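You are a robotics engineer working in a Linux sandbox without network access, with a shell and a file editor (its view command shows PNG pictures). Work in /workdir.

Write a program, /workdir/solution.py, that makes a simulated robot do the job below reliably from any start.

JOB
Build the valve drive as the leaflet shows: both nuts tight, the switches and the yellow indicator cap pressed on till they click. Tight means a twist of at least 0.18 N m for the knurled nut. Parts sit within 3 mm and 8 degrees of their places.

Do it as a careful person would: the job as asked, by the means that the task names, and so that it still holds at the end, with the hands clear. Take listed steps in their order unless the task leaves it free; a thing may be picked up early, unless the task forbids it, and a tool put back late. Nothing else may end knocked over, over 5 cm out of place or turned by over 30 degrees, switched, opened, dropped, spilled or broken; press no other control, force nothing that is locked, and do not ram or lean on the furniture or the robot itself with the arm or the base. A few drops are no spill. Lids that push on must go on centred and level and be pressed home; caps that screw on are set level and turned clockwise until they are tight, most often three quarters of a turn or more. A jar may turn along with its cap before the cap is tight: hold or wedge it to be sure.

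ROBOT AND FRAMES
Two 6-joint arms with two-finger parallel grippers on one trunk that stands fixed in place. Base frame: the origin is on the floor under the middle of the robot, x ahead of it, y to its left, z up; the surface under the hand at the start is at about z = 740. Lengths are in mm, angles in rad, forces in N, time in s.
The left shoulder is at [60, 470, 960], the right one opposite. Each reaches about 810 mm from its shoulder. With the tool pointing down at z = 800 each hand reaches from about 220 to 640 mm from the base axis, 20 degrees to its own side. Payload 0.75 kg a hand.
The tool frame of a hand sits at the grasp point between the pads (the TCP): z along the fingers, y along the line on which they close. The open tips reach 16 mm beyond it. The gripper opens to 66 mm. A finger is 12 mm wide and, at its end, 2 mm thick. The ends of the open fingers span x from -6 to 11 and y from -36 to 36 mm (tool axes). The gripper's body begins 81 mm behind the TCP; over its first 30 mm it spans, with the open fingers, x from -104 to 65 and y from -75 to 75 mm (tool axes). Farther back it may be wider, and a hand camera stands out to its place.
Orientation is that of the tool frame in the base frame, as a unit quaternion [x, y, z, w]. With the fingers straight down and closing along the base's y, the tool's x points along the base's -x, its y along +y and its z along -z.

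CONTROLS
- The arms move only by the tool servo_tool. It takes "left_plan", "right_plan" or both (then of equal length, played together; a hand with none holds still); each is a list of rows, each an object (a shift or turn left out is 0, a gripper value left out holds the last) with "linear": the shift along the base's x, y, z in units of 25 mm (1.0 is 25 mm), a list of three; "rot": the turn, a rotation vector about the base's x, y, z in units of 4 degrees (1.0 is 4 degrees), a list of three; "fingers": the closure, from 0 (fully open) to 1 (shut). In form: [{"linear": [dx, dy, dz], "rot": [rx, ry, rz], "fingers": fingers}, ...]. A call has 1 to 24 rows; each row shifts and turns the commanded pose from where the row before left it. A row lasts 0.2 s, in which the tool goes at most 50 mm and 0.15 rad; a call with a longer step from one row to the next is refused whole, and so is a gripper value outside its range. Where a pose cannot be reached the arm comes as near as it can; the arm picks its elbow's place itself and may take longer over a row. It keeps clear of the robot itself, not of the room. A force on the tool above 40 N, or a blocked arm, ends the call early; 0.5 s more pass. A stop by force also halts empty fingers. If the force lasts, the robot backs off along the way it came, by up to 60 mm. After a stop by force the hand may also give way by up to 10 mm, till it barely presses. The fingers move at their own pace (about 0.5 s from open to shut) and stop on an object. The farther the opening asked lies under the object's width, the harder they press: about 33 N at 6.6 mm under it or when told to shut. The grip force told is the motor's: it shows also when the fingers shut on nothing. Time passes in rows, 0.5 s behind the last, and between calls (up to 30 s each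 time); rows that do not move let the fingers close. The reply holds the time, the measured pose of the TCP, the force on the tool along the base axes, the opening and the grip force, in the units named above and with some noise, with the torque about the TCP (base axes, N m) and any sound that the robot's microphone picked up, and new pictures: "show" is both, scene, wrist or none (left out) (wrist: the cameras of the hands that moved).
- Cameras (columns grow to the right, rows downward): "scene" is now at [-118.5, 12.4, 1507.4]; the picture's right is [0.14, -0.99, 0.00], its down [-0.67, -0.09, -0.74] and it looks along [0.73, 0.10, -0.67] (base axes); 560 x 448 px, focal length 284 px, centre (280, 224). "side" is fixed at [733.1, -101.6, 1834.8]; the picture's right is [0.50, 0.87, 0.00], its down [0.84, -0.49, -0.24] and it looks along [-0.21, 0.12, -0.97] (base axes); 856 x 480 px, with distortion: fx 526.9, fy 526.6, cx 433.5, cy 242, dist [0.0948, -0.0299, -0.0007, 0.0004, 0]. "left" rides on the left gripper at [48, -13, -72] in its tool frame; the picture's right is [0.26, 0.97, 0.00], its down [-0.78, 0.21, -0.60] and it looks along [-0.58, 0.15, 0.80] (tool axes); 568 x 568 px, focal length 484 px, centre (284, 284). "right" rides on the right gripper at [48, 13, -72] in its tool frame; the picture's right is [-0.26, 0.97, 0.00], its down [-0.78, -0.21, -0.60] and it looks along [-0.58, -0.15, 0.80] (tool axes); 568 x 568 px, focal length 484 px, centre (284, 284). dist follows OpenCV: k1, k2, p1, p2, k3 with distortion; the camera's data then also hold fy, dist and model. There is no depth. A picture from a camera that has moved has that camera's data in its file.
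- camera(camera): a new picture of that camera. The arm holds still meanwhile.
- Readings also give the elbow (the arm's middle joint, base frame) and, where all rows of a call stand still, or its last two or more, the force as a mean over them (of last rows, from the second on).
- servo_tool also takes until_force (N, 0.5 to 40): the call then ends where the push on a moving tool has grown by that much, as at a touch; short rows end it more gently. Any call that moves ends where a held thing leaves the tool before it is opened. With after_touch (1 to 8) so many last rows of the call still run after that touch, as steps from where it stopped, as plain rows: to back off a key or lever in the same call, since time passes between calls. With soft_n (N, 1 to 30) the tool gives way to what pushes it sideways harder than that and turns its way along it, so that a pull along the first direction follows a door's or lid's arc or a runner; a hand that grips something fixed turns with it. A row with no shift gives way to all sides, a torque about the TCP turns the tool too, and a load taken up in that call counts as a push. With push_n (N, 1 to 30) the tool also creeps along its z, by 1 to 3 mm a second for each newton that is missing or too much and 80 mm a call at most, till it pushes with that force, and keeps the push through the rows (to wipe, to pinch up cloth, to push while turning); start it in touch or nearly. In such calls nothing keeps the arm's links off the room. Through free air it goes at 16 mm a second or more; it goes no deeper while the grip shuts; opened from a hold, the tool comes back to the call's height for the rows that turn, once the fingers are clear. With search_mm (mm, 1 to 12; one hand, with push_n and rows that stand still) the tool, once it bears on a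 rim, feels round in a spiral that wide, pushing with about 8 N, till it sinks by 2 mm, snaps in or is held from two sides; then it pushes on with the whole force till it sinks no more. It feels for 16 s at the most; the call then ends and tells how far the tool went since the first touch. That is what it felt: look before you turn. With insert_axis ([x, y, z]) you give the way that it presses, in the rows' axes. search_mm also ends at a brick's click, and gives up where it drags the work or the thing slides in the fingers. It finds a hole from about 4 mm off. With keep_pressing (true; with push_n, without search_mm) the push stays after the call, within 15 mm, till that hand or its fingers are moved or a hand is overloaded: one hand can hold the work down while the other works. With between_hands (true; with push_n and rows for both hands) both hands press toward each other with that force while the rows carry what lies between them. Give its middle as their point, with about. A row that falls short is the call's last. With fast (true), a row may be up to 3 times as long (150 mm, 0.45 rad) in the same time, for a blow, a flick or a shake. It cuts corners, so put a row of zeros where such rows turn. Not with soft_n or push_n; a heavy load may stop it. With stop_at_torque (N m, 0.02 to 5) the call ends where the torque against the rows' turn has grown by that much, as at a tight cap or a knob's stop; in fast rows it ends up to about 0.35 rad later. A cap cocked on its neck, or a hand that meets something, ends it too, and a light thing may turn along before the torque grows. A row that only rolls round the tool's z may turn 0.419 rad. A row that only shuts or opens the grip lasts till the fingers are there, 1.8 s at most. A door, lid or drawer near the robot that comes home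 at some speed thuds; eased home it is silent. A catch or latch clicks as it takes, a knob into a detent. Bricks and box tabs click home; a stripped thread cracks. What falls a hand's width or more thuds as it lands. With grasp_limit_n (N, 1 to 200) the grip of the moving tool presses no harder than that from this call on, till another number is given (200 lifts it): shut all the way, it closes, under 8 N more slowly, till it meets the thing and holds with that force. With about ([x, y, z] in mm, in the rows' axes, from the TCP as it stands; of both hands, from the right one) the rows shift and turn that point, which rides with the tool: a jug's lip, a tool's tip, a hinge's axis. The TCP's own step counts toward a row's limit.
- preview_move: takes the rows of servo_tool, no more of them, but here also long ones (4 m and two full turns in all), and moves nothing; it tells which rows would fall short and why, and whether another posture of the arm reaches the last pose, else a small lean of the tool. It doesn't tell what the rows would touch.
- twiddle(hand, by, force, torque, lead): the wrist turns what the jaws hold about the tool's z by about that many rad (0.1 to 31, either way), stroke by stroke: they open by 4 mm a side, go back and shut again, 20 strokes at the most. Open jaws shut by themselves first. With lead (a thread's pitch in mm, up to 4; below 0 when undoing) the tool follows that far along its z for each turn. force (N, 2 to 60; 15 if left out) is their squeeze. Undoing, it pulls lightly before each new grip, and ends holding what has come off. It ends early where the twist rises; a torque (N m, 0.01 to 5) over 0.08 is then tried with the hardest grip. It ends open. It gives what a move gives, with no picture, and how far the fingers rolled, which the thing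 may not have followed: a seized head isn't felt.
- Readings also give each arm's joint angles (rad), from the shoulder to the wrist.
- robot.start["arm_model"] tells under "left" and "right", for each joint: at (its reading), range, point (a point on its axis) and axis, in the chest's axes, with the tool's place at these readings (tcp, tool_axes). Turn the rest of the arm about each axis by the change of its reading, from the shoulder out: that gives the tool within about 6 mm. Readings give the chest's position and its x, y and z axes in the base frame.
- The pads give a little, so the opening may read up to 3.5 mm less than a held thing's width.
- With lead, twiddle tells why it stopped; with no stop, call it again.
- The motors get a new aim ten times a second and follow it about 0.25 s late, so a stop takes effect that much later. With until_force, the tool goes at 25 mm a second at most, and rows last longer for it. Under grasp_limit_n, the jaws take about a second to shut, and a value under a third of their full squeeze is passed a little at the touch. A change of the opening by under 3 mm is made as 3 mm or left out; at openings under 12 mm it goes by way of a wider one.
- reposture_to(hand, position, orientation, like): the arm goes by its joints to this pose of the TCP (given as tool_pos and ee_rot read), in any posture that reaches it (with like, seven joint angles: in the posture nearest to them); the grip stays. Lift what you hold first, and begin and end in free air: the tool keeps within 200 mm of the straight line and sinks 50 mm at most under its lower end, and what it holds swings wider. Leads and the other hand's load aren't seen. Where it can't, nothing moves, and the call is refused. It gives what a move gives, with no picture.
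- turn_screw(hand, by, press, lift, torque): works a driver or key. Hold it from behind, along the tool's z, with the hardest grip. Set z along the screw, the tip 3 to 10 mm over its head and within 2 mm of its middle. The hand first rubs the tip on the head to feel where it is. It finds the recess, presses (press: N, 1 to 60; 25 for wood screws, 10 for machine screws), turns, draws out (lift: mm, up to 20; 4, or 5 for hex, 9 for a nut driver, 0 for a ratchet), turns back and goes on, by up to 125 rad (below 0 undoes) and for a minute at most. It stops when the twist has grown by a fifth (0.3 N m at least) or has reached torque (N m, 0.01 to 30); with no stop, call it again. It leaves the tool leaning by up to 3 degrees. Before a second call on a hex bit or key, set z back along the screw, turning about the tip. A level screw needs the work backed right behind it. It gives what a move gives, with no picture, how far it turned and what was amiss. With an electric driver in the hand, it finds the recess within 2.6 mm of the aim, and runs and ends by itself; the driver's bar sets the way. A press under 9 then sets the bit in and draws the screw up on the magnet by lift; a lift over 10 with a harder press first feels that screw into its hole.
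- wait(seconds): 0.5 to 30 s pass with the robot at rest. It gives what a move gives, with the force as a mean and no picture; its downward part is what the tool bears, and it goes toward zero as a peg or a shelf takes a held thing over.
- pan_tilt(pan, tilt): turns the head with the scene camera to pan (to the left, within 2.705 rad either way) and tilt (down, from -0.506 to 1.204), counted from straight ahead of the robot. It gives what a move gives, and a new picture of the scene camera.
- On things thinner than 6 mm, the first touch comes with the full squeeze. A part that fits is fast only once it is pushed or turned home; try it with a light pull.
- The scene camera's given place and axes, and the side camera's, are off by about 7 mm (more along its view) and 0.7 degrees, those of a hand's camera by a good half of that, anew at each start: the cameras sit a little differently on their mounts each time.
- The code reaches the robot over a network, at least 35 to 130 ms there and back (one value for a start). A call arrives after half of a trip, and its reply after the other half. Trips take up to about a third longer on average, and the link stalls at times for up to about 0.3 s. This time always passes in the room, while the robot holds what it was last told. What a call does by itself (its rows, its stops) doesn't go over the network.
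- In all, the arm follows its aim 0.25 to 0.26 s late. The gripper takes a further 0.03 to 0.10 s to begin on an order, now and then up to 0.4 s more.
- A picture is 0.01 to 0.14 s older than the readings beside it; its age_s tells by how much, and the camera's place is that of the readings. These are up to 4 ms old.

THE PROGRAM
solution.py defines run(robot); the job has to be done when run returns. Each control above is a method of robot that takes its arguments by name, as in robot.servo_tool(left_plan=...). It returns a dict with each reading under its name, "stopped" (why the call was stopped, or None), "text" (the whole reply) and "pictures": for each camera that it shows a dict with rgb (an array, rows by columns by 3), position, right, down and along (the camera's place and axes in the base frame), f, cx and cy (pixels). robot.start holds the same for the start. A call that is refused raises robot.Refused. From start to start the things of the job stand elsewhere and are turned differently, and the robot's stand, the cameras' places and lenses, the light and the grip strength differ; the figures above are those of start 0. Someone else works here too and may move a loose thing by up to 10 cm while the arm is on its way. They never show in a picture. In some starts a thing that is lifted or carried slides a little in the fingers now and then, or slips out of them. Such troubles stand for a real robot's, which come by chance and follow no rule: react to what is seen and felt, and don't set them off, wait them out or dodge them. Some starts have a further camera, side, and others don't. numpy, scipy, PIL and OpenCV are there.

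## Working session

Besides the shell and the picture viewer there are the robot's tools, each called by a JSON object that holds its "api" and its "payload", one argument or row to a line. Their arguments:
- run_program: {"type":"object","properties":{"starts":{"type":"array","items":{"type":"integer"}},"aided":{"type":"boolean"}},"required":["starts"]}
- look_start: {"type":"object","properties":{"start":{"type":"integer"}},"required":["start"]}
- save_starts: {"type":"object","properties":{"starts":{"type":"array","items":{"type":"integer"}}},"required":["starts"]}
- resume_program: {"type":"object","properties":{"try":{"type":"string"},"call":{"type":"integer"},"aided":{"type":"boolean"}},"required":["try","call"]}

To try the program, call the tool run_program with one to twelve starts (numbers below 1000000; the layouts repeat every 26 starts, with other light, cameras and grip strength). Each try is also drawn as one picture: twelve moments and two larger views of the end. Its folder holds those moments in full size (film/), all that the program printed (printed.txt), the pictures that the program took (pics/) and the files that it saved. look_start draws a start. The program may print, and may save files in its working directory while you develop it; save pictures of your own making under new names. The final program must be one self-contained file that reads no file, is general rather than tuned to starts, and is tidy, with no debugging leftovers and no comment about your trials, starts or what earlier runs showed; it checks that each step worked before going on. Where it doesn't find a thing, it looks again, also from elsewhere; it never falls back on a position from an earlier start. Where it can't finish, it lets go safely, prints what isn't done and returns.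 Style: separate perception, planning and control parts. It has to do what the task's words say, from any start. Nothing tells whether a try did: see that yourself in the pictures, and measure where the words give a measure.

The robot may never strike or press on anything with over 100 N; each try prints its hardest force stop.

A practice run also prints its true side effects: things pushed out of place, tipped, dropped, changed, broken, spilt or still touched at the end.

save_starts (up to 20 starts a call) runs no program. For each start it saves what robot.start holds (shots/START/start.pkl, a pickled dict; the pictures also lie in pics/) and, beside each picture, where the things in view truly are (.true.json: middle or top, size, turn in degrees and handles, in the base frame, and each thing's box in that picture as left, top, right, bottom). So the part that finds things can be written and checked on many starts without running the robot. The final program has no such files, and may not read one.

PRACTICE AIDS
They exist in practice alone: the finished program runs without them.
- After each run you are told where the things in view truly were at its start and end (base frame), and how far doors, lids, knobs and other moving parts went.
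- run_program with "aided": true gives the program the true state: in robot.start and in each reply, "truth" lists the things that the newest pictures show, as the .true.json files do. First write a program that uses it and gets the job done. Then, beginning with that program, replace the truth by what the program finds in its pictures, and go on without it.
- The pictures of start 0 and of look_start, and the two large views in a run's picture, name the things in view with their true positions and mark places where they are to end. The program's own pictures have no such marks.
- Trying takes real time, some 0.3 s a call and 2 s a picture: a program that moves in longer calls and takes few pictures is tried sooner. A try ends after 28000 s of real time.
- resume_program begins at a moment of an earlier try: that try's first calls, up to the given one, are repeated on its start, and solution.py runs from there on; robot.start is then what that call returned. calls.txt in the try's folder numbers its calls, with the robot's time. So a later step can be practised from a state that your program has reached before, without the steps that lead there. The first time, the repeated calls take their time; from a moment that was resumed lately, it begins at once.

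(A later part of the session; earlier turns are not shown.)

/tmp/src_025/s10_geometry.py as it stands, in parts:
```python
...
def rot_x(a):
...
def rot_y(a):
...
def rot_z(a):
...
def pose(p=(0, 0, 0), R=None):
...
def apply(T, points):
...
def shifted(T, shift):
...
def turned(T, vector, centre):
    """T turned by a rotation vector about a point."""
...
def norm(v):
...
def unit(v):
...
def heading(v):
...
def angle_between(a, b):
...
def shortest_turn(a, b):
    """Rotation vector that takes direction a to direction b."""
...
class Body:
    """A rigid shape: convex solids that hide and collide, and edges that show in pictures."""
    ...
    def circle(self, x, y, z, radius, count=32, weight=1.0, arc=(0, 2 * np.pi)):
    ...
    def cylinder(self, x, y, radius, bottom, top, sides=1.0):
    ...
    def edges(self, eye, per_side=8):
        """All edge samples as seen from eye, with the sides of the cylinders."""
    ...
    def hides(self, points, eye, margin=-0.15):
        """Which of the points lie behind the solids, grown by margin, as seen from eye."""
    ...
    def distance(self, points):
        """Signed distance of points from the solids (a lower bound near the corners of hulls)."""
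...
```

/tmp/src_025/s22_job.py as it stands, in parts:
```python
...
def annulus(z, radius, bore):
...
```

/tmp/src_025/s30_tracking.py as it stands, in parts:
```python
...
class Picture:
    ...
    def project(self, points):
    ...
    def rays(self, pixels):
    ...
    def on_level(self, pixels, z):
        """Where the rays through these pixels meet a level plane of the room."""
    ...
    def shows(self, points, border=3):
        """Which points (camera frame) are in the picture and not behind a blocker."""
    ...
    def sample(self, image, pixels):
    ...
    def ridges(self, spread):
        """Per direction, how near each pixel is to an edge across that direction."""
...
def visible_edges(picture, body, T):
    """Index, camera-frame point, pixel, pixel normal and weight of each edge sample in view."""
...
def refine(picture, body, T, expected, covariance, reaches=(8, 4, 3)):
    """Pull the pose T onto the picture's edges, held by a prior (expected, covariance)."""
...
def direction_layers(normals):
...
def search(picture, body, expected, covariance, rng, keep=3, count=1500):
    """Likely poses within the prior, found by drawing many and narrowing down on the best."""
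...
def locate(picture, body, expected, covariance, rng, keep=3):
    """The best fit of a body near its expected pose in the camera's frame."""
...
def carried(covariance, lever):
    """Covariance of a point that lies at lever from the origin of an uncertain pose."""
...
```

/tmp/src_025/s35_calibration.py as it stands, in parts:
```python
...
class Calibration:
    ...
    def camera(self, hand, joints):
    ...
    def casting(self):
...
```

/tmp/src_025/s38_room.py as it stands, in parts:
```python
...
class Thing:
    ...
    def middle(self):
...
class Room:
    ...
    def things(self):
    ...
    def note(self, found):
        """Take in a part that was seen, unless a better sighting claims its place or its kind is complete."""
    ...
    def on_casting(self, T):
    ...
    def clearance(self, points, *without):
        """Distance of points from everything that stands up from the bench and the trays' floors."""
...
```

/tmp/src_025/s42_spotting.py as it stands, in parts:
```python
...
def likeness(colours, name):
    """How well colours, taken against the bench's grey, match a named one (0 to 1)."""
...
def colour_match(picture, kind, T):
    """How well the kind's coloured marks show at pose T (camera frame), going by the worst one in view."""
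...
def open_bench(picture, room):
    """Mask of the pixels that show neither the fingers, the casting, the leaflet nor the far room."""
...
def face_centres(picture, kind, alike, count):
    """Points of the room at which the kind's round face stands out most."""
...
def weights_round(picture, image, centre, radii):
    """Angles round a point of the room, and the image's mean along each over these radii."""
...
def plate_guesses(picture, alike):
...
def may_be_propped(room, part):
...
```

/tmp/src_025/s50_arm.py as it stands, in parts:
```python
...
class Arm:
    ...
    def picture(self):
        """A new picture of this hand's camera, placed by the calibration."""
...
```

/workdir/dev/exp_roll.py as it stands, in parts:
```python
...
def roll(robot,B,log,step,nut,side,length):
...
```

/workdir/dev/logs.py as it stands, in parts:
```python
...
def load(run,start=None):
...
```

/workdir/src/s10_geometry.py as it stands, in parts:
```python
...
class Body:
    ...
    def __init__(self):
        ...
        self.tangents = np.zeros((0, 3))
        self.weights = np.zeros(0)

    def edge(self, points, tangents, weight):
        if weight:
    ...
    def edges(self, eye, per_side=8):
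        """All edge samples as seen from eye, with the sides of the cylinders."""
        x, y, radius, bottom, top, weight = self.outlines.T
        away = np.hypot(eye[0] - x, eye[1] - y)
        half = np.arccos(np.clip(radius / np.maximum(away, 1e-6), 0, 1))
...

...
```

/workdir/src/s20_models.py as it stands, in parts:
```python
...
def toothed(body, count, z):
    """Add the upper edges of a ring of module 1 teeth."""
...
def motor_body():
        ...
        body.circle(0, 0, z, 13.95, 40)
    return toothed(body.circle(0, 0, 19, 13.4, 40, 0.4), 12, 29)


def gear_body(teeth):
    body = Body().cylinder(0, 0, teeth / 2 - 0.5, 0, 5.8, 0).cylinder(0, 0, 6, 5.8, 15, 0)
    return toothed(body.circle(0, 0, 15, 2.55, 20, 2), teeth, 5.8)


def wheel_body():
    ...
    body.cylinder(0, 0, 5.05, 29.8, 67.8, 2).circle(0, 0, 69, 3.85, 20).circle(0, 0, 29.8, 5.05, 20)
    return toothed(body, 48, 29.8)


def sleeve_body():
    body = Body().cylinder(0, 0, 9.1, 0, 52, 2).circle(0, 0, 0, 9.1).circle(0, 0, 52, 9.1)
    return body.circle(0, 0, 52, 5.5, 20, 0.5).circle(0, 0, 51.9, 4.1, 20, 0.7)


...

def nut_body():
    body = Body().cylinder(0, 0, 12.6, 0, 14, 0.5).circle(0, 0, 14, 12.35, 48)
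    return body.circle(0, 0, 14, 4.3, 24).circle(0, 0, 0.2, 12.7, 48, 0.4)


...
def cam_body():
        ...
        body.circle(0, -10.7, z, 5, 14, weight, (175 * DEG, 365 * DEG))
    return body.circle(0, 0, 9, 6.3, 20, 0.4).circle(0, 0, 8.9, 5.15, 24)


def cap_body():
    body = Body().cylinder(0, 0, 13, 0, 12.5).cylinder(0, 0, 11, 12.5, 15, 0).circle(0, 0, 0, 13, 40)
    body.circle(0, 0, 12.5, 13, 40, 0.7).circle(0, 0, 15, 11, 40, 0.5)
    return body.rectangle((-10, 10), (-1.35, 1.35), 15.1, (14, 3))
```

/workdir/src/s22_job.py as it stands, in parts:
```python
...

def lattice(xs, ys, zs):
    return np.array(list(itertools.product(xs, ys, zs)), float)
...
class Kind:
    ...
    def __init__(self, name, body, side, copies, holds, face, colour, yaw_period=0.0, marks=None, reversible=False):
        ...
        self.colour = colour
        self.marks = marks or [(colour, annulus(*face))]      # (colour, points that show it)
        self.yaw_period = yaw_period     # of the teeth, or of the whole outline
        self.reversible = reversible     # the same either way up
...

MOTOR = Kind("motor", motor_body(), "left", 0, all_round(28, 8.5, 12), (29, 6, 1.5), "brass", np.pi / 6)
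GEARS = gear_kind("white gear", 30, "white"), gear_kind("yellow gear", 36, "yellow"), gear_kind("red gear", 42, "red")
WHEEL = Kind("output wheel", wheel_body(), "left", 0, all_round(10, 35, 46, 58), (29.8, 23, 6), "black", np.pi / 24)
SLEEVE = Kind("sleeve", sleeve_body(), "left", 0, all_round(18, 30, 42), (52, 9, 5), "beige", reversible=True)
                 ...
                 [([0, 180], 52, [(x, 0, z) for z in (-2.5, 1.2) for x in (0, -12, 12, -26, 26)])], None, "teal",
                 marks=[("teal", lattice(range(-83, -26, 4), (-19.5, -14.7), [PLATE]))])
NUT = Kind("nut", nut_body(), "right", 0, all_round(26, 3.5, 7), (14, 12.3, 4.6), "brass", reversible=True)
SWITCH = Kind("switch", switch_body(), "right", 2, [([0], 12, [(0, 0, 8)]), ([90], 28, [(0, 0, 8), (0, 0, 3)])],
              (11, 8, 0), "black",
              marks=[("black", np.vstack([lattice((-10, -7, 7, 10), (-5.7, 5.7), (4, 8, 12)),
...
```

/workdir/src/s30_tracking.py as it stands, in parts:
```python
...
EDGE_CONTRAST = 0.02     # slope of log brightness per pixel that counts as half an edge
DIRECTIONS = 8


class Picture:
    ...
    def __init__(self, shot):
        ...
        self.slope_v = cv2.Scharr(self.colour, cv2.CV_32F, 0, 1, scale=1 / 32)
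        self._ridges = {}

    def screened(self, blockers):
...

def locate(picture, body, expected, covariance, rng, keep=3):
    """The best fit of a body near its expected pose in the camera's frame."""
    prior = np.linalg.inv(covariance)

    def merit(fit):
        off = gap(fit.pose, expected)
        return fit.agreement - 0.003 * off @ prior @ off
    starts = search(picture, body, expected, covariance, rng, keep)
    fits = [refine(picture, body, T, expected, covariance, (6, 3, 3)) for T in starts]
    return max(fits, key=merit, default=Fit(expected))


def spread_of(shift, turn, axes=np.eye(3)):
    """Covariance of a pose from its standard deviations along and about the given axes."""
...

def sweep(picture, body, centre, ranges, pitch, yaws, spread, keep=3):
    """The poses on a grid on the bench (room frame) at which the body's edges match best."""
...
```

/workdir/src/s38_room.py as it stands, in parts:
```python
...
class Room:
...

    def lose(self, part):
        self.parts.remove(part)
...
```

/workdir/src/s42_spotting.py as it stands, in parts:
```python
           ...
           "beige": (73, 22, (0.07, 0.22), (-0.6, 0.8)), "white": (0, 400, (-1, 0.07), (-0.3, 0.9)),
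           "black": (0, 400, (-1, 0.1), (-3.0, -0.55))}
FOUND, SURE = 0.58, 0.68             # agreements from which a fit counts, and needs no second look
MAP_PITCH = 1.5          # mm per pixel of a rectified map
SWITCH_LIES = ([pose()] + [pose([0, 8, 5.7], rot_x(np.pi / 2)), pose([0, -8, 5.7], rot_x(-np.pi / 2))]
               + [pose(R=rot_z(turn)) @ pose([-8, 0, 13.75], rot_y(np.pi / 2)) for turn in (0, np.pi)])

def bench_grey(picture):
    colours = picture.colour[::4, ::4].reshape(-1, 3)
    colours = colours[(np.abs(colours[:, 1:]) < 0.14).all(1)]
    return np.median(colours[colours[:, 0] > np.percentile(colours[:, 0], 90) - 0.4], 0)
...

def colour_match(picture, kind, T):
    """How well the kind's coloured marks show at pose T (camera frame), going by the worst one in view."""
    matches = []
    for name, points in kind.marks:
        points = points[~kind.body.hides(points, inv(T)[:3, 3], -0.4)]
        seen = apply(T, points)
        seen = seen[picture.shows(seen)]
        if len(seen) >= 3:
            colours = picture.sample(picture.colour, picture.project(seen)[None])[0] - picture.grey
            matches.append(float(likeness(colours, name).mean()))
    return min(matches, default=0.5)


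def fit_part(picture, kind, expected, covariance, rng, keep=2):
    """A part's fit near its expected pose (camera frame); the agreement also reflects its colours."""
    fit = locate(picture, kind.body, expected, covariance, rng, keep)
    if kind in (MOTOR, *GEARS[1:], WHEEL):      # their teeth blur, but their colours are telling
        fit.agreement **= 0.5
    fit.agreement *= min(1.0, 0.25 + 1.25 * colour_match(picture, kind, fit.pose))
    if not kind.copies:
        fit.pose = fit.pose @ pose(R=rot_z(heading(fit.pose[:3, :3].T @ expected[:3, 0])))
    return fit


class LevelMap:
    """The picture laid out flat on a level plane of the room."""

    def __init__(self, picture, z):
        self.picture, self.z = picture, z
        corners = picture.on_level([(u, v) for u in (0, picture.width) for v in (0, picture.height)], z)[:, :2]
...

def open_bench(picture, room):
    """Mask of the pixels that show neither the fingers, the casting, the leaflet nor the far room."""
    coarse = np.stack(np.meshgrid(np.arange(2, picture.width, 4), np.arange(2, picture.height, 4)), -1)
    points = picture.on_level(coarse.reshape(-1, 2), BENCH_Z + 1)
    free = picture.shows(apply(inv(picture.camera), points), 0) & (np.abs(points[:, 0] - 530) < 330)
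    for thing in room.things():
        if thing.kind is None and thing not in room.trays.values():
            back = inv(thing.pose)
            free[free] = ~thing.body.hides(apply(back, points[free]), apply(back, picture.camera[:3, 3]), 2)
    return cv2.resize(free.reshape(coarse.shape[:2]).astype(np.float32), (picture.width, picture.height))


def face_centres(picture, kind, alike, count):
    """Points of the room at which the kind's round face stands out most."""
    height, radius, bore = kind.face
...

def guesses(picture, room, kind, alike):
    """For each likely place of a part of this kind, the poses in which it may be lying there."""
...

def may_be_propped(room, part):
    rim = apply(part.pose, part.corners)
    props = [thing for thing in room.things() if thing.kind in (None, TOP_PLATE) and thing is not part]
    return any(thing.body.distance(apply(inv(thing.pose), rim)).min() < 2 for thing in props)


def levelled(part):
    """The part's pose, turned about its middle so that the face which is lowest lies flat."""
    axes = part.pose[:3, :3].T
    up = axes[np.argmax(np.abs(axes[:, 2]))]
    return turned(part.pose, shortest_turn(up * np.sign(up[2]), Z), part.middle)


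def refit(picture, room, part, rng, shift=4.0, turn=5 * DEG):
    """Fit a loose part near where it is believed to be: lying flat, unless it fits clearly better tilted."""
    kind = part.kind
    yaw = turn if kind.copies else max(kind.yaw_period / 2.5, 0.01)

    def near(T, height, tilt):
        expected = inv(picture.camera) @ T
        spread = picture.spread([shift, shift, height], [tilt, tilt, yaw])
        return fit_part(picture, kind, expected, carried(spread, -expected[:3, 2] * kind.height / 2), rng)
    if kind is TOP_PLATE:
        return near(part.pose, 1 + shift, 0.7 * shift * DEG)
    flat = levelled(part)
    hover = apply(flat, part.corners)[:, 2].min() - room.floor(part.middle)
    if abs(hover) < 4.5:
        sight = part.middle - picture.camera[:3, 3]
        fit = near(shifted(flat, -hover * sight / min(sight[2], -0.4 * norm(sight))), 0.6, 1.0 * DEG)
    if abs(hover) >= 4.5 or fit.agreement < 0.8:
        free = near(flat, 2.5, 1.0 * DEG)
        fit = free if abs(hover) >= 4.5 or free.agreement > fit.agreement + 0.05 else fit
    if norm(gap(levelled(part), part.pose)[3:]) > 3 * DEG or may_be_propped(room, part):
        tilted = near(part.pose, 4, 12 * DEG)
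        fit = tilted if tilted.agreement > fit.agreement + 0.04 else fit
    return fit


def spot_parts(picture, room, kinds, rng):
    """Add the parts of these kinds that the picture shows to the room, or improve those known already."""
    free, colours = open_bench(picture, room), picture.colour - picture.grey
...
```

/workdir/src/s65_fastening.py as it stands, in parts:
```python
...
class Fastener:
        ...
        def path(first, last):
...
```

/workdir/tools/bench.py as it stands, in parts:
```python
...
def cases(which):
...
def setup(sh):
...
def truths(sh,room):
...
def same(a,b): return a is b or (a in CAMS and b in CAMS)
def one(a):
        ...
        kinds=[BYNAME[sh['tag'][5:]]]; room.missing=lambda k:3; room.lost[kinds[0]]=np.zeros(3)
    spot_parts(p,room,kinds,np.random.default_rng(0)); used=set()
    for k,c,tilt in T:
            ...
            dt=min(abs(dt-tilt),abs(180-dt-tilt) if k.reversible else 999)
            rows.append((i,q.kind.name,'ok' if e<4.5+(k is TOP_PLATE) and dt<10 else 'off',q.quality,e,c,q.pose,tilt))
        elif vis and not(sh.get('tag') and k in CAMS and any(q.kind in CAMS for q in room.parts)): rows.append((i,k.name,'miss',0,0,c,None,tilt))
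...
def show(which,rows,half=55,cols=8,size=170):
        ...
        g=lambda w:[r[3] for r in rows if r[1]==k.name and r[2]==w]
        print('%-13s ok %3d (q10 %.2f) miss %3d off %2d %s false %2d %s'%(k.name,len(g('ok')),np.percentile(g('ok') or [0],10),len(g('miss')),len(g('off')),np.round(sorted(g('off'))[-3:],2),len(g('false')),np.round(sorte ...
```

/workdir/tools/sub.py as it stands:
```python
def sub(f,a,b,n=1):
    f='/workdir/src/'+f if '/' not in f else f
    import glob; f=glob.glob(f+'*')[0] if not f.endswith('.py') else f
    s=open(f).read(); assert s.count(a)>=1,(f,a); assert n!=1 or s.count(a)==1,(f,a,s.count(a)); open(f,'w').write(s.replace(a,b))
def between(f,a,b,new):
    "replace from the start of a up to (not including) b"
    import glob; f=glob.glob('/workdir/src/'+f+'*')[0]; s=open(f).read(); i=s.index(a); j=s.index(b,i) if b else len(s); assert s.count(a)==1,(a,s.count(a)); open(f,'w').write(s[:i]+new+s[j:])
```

View /tmp/m.png

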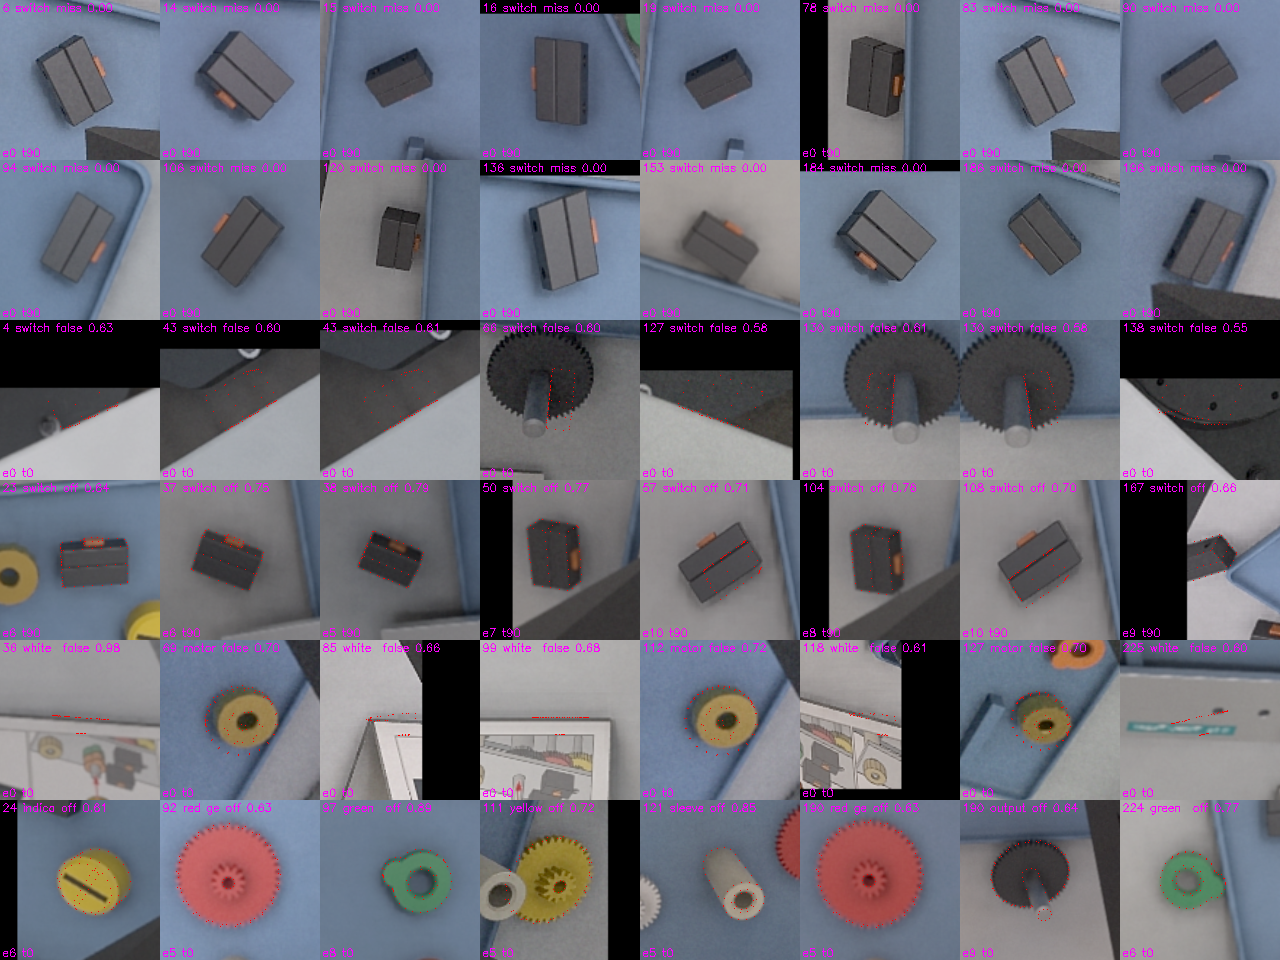

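```bash
cd /workdir; cat > /tmp/q.py <<'EOF'
import sys; sys.path.insert(0,'/workdir/tools')
from bench import *
C=cases('drop'); R=[]
for i,sh in enumerate(C):
    room,p=setup(sh); k=BYNAME[sh['tag'][5:]]
    if i and C[i-1]['tag']==sh['tag'] and sh['n']-C[i-1]['n']<6:
        aim=apply(p.camera,[0,0,150.]); T=[t for t in truths(sh,room) if same(t[0],k)]
        t=min(T,key=lambda t:norm(t[1]-aim)); R.append((i,k.name,'z%d'%(t[1][2]-740),0,0,t[1],None,t[2]))
print(len(C),len(R)); show('drop',R[:40],size=160)
for k in KINDS: print(k.name,[round(angle_between(l[:3,2],Z)/DEG) for l in k.lies],end='; ')
EOF
python3 /tmp/q.py
```

```text
82 38
motor [0, 90, 180]; white gear [0, 133, 180]; yellow gear [0, 180]; red gear [0, 180]; output wheel [52, 116]; sleeve [0, 90, 180]; top plate [0, 90, 90, 90, 90, 180]; nut [0, 90, 180]; switch [0, 90, 90, 90, 90, 180]; green cam [0, 90, 180]; orange cam [0, 90, 180]; indicator cap [0, 90, 180]; 
```

View /tmp/m.png

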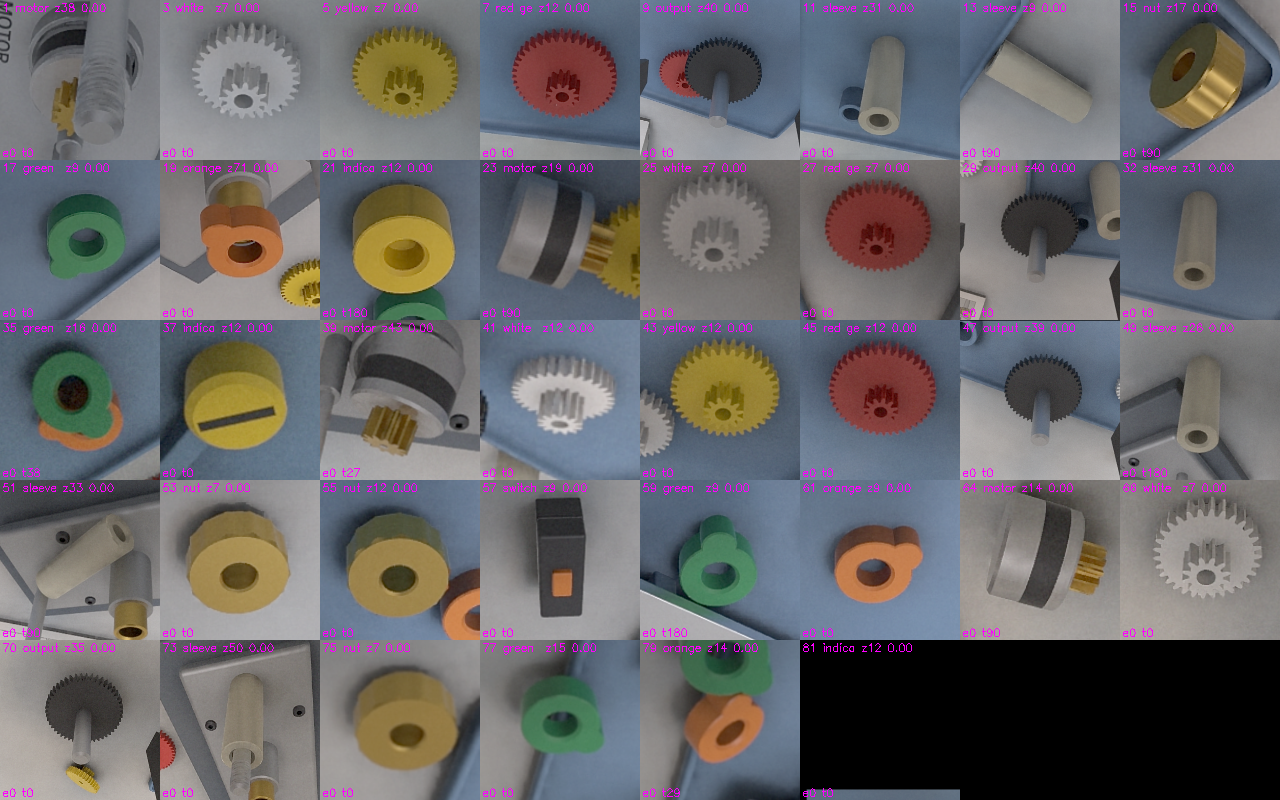

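```bash
cd /workdir
cat > /tmp/e3.py <<'EOF'
import sys; sys.path.insert(0,'/workdir/tools')
from sub import *
# noise floor
sub('s30','''        self._ridges = {}
''','''        steep = np.sqrt((self.slope_u ** 2 + self.slope_v ** 2).sum(-1)) + 1e-6
        light = np.exp(cv2.blur(self.colour[..., 0], (3, 3)))
        dark = light < 70
        if dark.mean() > 0.01:           # the logarithm makes the grain of dark areas look like edges
            grain = np.maximum(GRAIN * np.median((steep * light)[dark]) * (1 / light - 1 / 110), 0)
            kept = np.maximum(1 - grain / steep, 0)[..., None]
            self.slope_u, self.slope_v = self.slope_u * kept, self.slope_v * kept
        self._ridges = {}
''')
sub('s30','DIRECTIONS = 8\n','GRAIN = 1.8              # slopes up to this many times the usual one in the dark are noise\nDIRECTIONS = 8\n')
sub('s30','''    def merit(fit):
        off = gap(fit.pose, expected)
        return fit.agreement - 0.003 * off @ prior @ off
    starts = search(picture, body, expected, covariance, rng, keep)
    fits = [refine(picture, body, T, expected, covariance, (6, 3, 3)) for T in starts]
''','''    def merit(fit):
        off = gap(fit.pose, expected)
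        return fit.agreement - 0.003 * off @ prior @ off
    starts = search(picture, body, expected, covariance, rng, keep)
    fits = [refine(picture, body, T, expected, covariance, (6, 3, 3)) for T in starts]
    for fit in fits if judge else ():
        off = gap(fit.pose, expected)
        fit.agreement = judge(fit) * min(1.0, 30 / (off @ prior @ off + 1e-9))
''')
sub('s30','''def locate(picture, body, expected, covariance, rng, keep=3):
    """The best fit of a body near its expected pose in the camera's frame."""''','''def locate(picture, body, expected, covariance, rng, keep=3, judge=None):
    """The best fit of a body near its expected pose in the camera's frame; a judge may rate each fit anew."""''')
between('s30','def sweep(',None,'''def edge_merits(picture, body, T, shifts, spread):
    """How well the body's edges match at pose T under each of these shifts (camera frame)."""
    _, seen, _, normals, weights = (a[::max(1, len(a) // 120)] for a in visible_edges(picture, body, T))
    if len(seen) < 20:
        return np.full(len(shifts), -np.inf)
    pixels = picture.project(seen.astype(np.float32) + shifts[:, None].astype(np.float32)) + 0.5
    u = np.clip(pixels[..., 0], 0, picture.width - 1).astype(int)
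    v = np.clip(pixels[..., 1], 0, picture.height - 1).astype(int)
    return picture.ridges(spread)[direction_layers(normals), v, u] @ weights / weights.sum()


def sweep(picture, body, centre, ranges, pitch, yaws, spread, keep=3):
    """The poses on a grid on the bench (room frame) at which the body's edges match best."""
    steps = np.array(list(itertools.product(*(np.arange(-r, r + 1, pitch) for r in ranges), [0])), np.float32)
    to_camera, found = inv(picture.camera), []
    for yaw in yaws:
        T = pose([centre[0], centre[1], BENCH_Z], rot_z(yaw))
        merits = edge_merits(picture, body, to_camera @ T, steps @ to_camera[:3, :3].T, spread)
        found += [(merits[i], shifted(T, steps[i])) for i in np.argsort(-merits)[:3] if np.isfinite(merits[i])]
    poses = []
    for _, T in sorted(found, key=lambda item: -item[0]):
        if len(poses) < keep and all(norm(gap(T, other) * [1, 1, 1, 0, 0, 100]) > 20 for other in poses):
            poses.append(T)
    return poses
''')
# undersides
sub('s10','''        self.weights = np.zeros(0)
''','''        self.weights = np.zeros(0)
        self.underside = None            # a body whose edges count only when seen from below
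''')
sub('s10','''        x, y, radius, bottom, top, weight = self.outlines.T
''','''        if self.underside and eye[2] < self.underside.points[:, 2].min():
            return Body().add(self, np.eye(4)).add(self.underside, np.eye(4)).edges(eye, per_side)
        x, y, radius, bottom, top, weight = self.outlines.T
''')
sub('s20','''    return toothed(body.circle(0, 0, 19, 13.4, 40, 0.4), 12, 29)''','''    body.underside = Body().circle(0, 0, 0, 13.95, 40, 1.5)
    return toothed(body.circle(0, 0, 19, 13.4, 40, 0.4), 12, 29)''')
sub('s20','''    return toothed(body.circle(0, 0, 15, 2.55, 20, 2), teeth, 5.8)''','''    body.underside = toothed(Body().circle(0, 0, 0, 2.55, 20, 2), teeth, 0)
    return toothed(body.circle(0, 0, 15, 2.55, 20, 2), teeth, 5.8)''')
sub('s20','''    return toothed(body, 48, 29.8)''','''    body.underside = toothed(Body().circle(0, 0, 24, 4.5, 20), 48, 24)
    return toothed(body.circle(0, 0, 0, 4.5, 12, 0.5), 48, 29.8)''')
sub('s20','''    body.circle(0, 0, 12.5, 13, 40, 0.7).circle(0, 0, 15, 11, 40, 0.5)
''','''    body.circle(0, 0, 12.5, 13, 40, 0.7).circle(0, 0, 15, 11, 40, 0.5).circle(0, 0, 0, 5.3, 24)
''')
sub('s20','''def nut_body():
    body = Body().cylinder(0, 0, 12.6, 0, 14, 0.5).circle(0, 0, 14, 12.35, 48)
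''','''def nut_body():
    body = Body().cylinder(0, 0, 12.6, 0, 14, 0.5).circle(0, 0, 14, 12.35, 48).circle(0, 0, 0, 4.3, 24)
''')
sub('s20','''    return body.circle(0, 0, 52, 5.5, 20, 0.5).circle(0, 0, 51.9, 4.1, 20, 0.7)''','''    return body.circle(0, 0, 52, 5.5, 20, 0.5).circle(0, 0, 51.9, 4.1, 20, 0.7).circle(0, 0, 0, 4.5, 20, 0.7)''')
sub('s20','''.circle(0, 0, 8.9, 5.15, 24)''','''.circle(0, 0, 8.9, 5.15, 24).circle(0, 0, 0, 5.15, 24)''')
# marks
sub('s22','''def lattice(''','''def drum(top, radius, bore, bottom=0.0):
    """Points on the top, on the bottom and on the side of a round body."""
    side = annulus(0, radius + 0.2, radius + 0.2) + np.linspace(0.8 * bottom + 0.2 * top, 0.2 * bottom + 0.8 * top, 36)[:, None] * Z
    return [annulus(top, radius, bore), annulus(bottom, radius, bore), side]


def lattice(''')
sub('s22','''        self.marks = marks or [(colour, annulus(*face))]      # (colour, points that show it)
''','''        self.marks = marks or [(colour, drum(*face))]         # (colour, faces that show it); the first is searched for
''')
sub('s22','''(29, 6, 1.5), "brass", np.pi / 6)''','''(29, 6, 1.5), "brass", np.pi / 6,
             [("brass", drum(29, 6, 1.5, 19)), ("steel", drum(19, 14, 8))])''')
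sub('s22','''(29.8, 23, 6), "black", np.pi / 24)''','''(29.8, 23, 6), "black", np.pi / 24,
             [("black", drum(29.8, 23, 6, 24))])''')
sub('s22','''[("teal", lattice(range(-83, -26, 4), (-19.5, -14.7), [PLATE]))]''','''[("teal", [lattice(range(-83, -26, 4), (-19.5, -14.7), [PLATE])])]''')
between('s22','''              (11, 8, 0), "black",''','CAMS = ','''              (18.8, 3.5, 0), "orange",
              marks=[("orange", [lattice((-2, 0, 2), (-1, 1), [18.8])]
                      + [lattice((-2.5, -1, 1, 2.5), [y], [17.9]) for y in (-2.45, 2.45)]),
                     ("dark", [np.vstack([lattice((-10, -7, 7, 10), (-5.7, 5.7), (4, 7, 12)),
                                          lattice((-11, -8, 8, 11), (-3, 3), (0, 16.7))])])])
''')
# spotting
sub('s42','''           "black": (0, 400, (-1, 0.1), (-3.0, -0.55))}''','''           "black": (0, 400, (-1, 0.1), (-3.0, -0.55)), "dark": (0, 400, (-1, 0.12), (-3.0, -0.1)),
           "steel": (0, 400, (-1, 0.2), (-3.0, 1.5))}''')
between('s42','SWITCH_LIES = ','\n\ndef bench_grey','')
between('s42','def colour_match','class LevelMap','''def colour_match(picture, kind, T):
    """How well the kind's colours show at pose T (camera frame): the worst of them, each on its best face."""
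    matches = []
    for name, faces in kind.marks:
        shares = []
        for points in faces:
            seen = apply(T, points[~kind.body.hides(points, inv(T)[:3, 3], -0.4)])
            seen = seen[picture.shows(seen)]
            if len(seen) >= max(3, len(points) / 8):
                colours = picture.sample(picture.colour, picture.project(seen)[None])[0] - picture.grey
                shares.append(float(likeness(colours, name).mean()))
        matches.append(max(shares, default=0.5))
    return min(matches)


def fit_part(picture, kind, expected, covariance, rng, keep=2):
    """A part's fit near its expected pose (camera frame); the agreement also reflects its colours."""
    def judge(fit):
        match = colour_match(picture, kind, fit.pose)
        if kind in (MOTOR, *GEARS[1:], WHEEL):      # their teeth blur, but their colours are telling
            return fit.agreement ** 0.5 * min(1.0, 0.1 + match * (1.0 if kind is WHEEL else 1.3))
        return fit.agreement * min(1.0, 0.25 + 1.25 * match)
    fit = locate(picture, kind.body, expected, covariance, rng, keep, judge)
    if not kind.copies:
        fit.pose = fit.pose @ pose(R=rot_z(heading(fit.pose[:3, :3].T @ expected[:3, 0])))
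    return fit


''')
between('s42','def open_bench','def face_centres','''def open_bench(picture, room):
    """Masks of the pixels that show the bench and what stands on it, without the casting and with it."""
    coarse = np.stack(np.meshgrid(np.arange(2, picture.width, 4), np.arange(2, picture.height, 4)), -1)
    points, eye = picture.on_level(coarse.reshape(-1, 2), BENCH_Z + 1), picture.camera[:3, 3]
    free = picture.shows(points @ picture.camera[:3, :3] - eye @ picture.camera[:3, :3], 0) & (points[:, 0] < 900)
    free &= apply(inv(room.edge), points)[:, 0] > -15
    masks = []
    for body, T, margin in ((room.leaflet.body, room.leaflet.pose, 8), (room.assembly, room.calibration.casting(), 2)):
        free[free] = ~body.hides(apply(inv(T), points[free]), apply(inv(T), eye), margin)
        masks.insert(0, cv2.resize(free.reshape(coarse.shape[:2]).astype(np.float32), (picture.width, picture.height)))
    return masks


''')
between('s42','def guesses(','def may_be_propped','''def upright_guesses(picture, room, kind, alike):
    """For each likely place of a part of this kind, the pose in which it may be standing there."""
    for centre in face_centres(picture, kind, alike, 4):
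        centre = picture.on_level(picture.project(apply(inv(picture.camera), centre)), room.floor(centre) + kind.face[0])
        yaw = 0.0
        if kind in CAMS:
            angles, weights = weights_round(picture, alike, centre, (12.5, 13.5, 14.5))
            yaw = np.angle(weights ** 2 @ np.exp(1j * angles)) + np.pi / 2
        elif kind is CAP:
            angles, weights = weights_round(picture, alike, centre, (4, 6, 8))
            yaw = np.angle((1 - weights) @ np.exp(2j * angles)) / 2
        yield [pose(centre - kind.face[0] * Z, rot_z(yaw))]


def blobs(picture, kind, alike):
    """The middles of the patches of colour that have about the size of the kind's telling face."""
    count, labels, stats, centres = cv2.connectedComponentsWithStats((cv2.blur(alike, (3, 3)) > 0.3).astype(np.uint8))
    scales = picture.focal / np.linalg.norm(picture.on_level(centres, BENCH_Z + 15) - picture.camera[:3, 3], axis=1)
    usual = 12 if kind is SWITCH else 800 if kind is SLEEVE else 3.5 * kind.face[1] ** 2
    misfits = np.abs(np.log(np.maximum(stats[:, cv2.CC_STAT_AREA], 1) / scales ** 2 / usual))
    return [centres[i] for i in np.argsort(misfits)[:5] if i and misfits[i] < (1.9 if kind is SWITCH else 1.3)]


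@functools.lru_cache(None)
def attitudes(kind):
    """The ways in which a part may lie or lean, as rotations."""
    if kind is SWITCH:
        return [rot_z(a * DEG) @ R for R in (np.eye(3), rot_x(np.pi / 2), rot_y(np.pi / 2)) for a in range(0, 360, 15)]
    tilts = [0, 28, 55, 90] + [116, 150, 180] * (not kind.reversible)
    return [rot_z(a) @ rot_y(tilt * DEG) for tilt in tilts
            for a in np.linspace(0, 2 * np.pi, 1 + int((12 + kind.height / 2) * np.sin(tilt * DEG)), endpoint=False)]


def tumbled_guesses(picture, room, kind, alike):
    """For each patch of the kind's colour, the likeliest poses of a part that lies there in any way."""
    back, anchor = inv(picture.camera), np.vstack(kind.marks[0][1]).mean(0)
    corners = kind.body.corners() - anchor
    for pixel in blobs(picture, kind, alike):
        way = picture.camera[:3, :3] @ unit(picture.rays(pixel))
        ray = picture.camera[:3, 3] + np.arange(70, 480, 1.5)[:, None] * way
        floor, blocked = room.floor(picture.on_level(pixel, BENCH_Z + 12)), room.clearance(ray, *room.parts) < 1
        if not (blocked.any() or ray[-1, 2] < floor):
            continue
        reach = 1.5 + 0.2 * kind.face[1] + 4 * (kind is SLEEVE)
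        shifts = lattice(*[np.linspace(-reach, reach, 7)] * 2, [0])
        shifts = shifts @ rot(shortest_turn(Z, picture.rays(pixel))).T

        def placed(R):
            lift = -(corners @ R[2]).min()
            landed = (ray[:, 2] < floor + lift) | np.roll(blocked & (ray[:, 2] > floor + 10), -int(min(lift, 12) / 1.5))
            T = pose(ray[np.argmax(landed)] - R @ anchor, R)
            merits = edge_merits(picture, kind.body, back @ T, shifts, 2)
            T = shifted(T, picture.camera[:3, :3] @ shifts[np.argmax(merits)])
            return merits.max(), T
        found = sorted(map(placed, attitudes(kind)), key=lambda item: -item[0])[:10]
        if kind.copies and kind is not SWITCH:
            found = [max((placed(T[:3, :3] @ rot_z(a * DEG)) for a in range(0, 360 // kind.copies, 20)),
                         key=lambda item: item[0]) for _, T in found[:4]]
        found.sort(key=lambda item: -item[0] * (0.5 + colour_match(picture, kind, back @ item[1])))
        poses = []
        for merit, T in found:
            if merit > 0.08 and len(poses) < 3 and all(angle_between(T[:3, 2], other[:3, 2]) > 25 * DEG for other in poses):
                poses.append(T)
        if poses:
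            yield poses


''')
between('s42','def may_be_propped',None,'''def may_be_propped(room, part):
    rim = apply(part.pose, part.corners)
    props = [thing for thing in room.things() if thing is not part and norm(thing.pose[:3, 3] - part.pose[:3, 3]) > 10]
    return any(thing.body.distance(apply(inv(thing.pose), rim)).min() < 2 for thing in props)


def levelled(part):
    """The part's pose, turned about its middle into the nearest one in which it can lie on a level plane."""
    down = -part.pose[2, :3]
    spin = np.eye(3) if part.body.hulls else rot_z(heading(down))
    rest = min([-Z] + [spin @ -lie[2, :3] for lie in part.kind.lies], key=lambda way: angle_between(way, down))
    return turned(part.pose, shortest_turn(part.pose[:3, :3] @ rest, -Z), part.middle)


def refit(picture, room, part, rng, shift=4.0, turn=5 * DEG):
    """Fit a loose part near where it is believed to be: lying flat, unless it fits clearly better otherwise."""
    kind, sight = part.kind, unit(part.middle - picture.camera[:3, 3])

    def near(T, height, tilt, depth=0.0):
        expected = inv(picture.camera) @ T
        spread = picture.spread([shift, shift, height], [tilt, tilt, turn if kind.copies or abs(T[2, 2]) < 0.99 else 0.01])
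        spread[:3, :3] += np.outer(*[sight @ picture.camera[:3, :3] * depth] * 2)
        spread[3:, 3:] += np.outer(*[expected[:3, 2] * (0 if kind.copies else kind.yaw_period / 2.5)] * 2)
        return fit_part(picture, kind, expected, carried(spread, -expected[:3, 2] * kind.height / 2), rng, 2 + 2 * (kind is WHEEL))
    if kind is TOP_PLATE:
        return near(part.pose, 1 + shift, 0.7 * shift * DEG)
    flat, fit = levelled(part), Fit(None)
    hover = apply(flat, part.corners)[:, 2].min() - room.floor(part.middle)
    if abs(hover) < 4.5:
        fit = near(shifted(flat, -hover * sight / min(sight[2], -0.4)), 0.6, 1.0 * DEG)
    propped = norm(gap(flat, part.pose)[3:]) > 3 * DEG or may_be_propped(room, part)
    for T, tilt, bar in ((flat, 1.0 * DEG, 0.05), (part.pose, 12 * DEG, 0.06)):
        if (propped and fit.agreement < 0.9) or (fit.agreement < 0.8 and tilt < 2 * DEG):
            other = near(T, 2.0, tilt, 6.0 * propped)
            fit = other if fit.pose is None or other.agreement > fit.agreement + bar else fit
    if kind.reversible and (picture.camera @ fit.pose)[2, 2] < -0.1:
        fit.pose = fit.pose @ pose(kind.height * Z, rot_y(np.pi))
    return fit


def spot_parts(picture, room, kinds, rng, thorough=False):
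    """Add the parts of these kinds that the picture shows to the room; if thorough, however they may have fallen."""
    (bench, anywhere), colours = open_bench(picture, room), picture.colour - picture.grey
    for kind in kinds:
        alike, shift, turn = likeness(colours, kind.colour), 2.5, 12 * DEG
        if kind is TOP_PLATE:
            guesses, shift, turn = list(plate_guesses(picture, alike * (anywhere if thorough else bench))), 7, 3 * DEG
        else:
            guesses = [] if kind is SWITCH else list(upright_guesses(picture, room, kind, alike * bench))
            if thorough or kind is SWITCH:
                guesses += tumbled_guesses(picture, room, kind, alike * (anywhere if thorough else bench))
        for poses in guesses:
            sightings = []
            for T in poses:
                fit = refit(picture, room, Thing(kind.body, T, kind), rng, shift, turn)
                part = Thing(kind.body, picture.camera @ fit.pose, kind)
                whole = picture.shows(apply(fit.pose, part.corners)).mean()
                askew = norm(gap(levelled(part), part.pose)[3:]) > 6 * DEG and kind is not TOP_PLATE
                if fit.agreement > FOUND + 0.05 * askew and whole > 0.6 and room.has_room_for(part):
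                    part.quality = fit.agreement * (0.5 + whole / 2) - 0.04 * askew
                    sightings.append(part)
            if sightings:
                room.note(max(sightings, key=lambda part: part.quality))
''')
sub('s38','''    def lose(self, part):''','''    def has_room_for(self, part):
        """Whether a sighting can be a loose part: it is on the bench, and neither inside anything nor fitted."""
        place = self.on_casting(pose(part.middle))[:3, 3]
        return (apply(inv(self.edge), part.middle)[0] > -10 and part.middle[2] > BENCH_Z
                and self.leaflet.body.distance(apply(inv(self.leaflet.pose), part.middle)) > 5
                and all(norm(place - step.seat[:3, 3] - step.kind.height / 2 * Z) > (6, 14)[step.kind.colour == part.kind.colour]
                        for step in self.fitted))

    def lose(self, part):''')
sub('/workdir/tools/bench.py',"spot_parts(p,room,kinds,np.random.default_rng(0))","spot_parts(p,room,kinds,np.random.default_rng(0),bool(sh.get('tag')))")
sub('/workdir/tools/bench.py',"e<4.5+(k is TOP_PLATE) and dt<10","e<7 and dt<12")
sub('/workdir/tools/bench.py',"np.round(sorted(g('off'))[-3:],2),len(g('false')),np.round(sorted(g('false'))[-3:],2)","' '.join('%.2f'%x for x in sorted(g('off'))[-3:]),len(g('false')),' '.join('%.2f'%x for x in sorted(g('false'))[-3:])")
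EOF
python3 /tmp/e3.py && time python3 tools/bench.py scan
```

```text
231 pictures, cpu 1.7 each
motor         ok  41 (q10 0.76) miss   0 off  3 0.68 0.77 0.84 false  2 0.64 0.70
white gear    ok  41 (q10 0.75) miss   7 off  1 0.95 false  6 0.80 0.81 0.83
yellow gear   ok  46 (q10 0.63) miss   2 off  2 0.87 0.97 false  0 
red gear      ok  47 (q10 0.61) miss   1 off  3 0.73 0.84 0.88 false  0 
output wheel  ok  46 (q10 0.65) miss   1 off  2 0.62 0.77 false  0 
sleeve        ok 107 (q10 0.81) miss   1 off  3 0.85 0.86 0.88 false  0 
top plate     ok  64 (q10 0.70) miss   0 off  1 0.73 false  0 
nut           ok 121 (q10 0.73) miss   1 off  5 0.85 0.91 0.96 false  0 
switch        ok  89 (q10 0.65) miss  32 off  4 0.66 0.66 0.67 false  0 
green cam     ok  74 (q10 0.71) miss   4 off  8 0.89 0.89 0.90 false  0 
orange cam    ok  70 (q10 0.76) miss   0 off  8 0.83 0.83 0.85 false  0 
indicator cap ok  74 (q10 0.64) miss   7 off  8 0.86 0.86 0.86 false  0 
real	3m27.320s
user	6m44.924s
sys	0m1.975s
```

```bash
cd /workdir; time python3 tools/bench.py drop; cat > /tmp/q.py <<'EOF'
import sys; sys.path.insert(0,'/workdir/tools')
from bench import *
R=pickle.load(open('/tmp/rows_scan.pkl','rb')); rng=np.random.default_rng(1)
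def some(f,n): L=[r for r in R if f(r)]; return [L[i] for i in sorted(rng.permutation(len(L))[:n])]
show('scan',some(lambda r:r[1]=='switch' and r[2]=='miss',12)+some(lambda r:r[1]=='switch' and r[2]=='off',4)+some(lambda r:r[2]=='false',8)+some(lambda r:r[1]!='switch' and r[2]=='miss',8),size=150)
EOF
python3 /tmp/q.py
```

```text
82 pictures, cpu 1.1 each
motor         ok   2 (q10 0.81) miss   5 off  0  false  2 0.59 0.66
white gear    ok   8 (q10 0.88) miss   0 off  0  false  3 0.72 0.74 0.88
yellow gear   ok   4 (q10 0.73) miss   1 off  0  false  0 
red gear      ok   7 (q10 0.67) miss   0 off  0  false  0 
output wheel  ok   8 (q10 0.73) miss   0 off  0  false  9 0.78 0.84 0.86
sleeve        ok  12 (q10 0.71) miss   1 off  0  false  0 
top plate     ok   0 (q10 0.00) miss   0 off  0  false  0 
nut           ok   8 (q10 0.70) miss   1 off  2 0.83 0.91 false  1 0.61
switch        ok   2 (q10 0.84) miss   1 off  0  false  0 
green cam     ok   7 (q10 0.77) miss   0 off  3 0.71 0.76 0.82 false  0 
orange cam    ok   6 (q10 0.67) miss   0 off  0  false  0 
indicator cap ok   5 (q10 0.76) miss   0 off  1 0.88 false  0 
real	0m47.524s
user	1m30.029s
sys	0m2.160s
```

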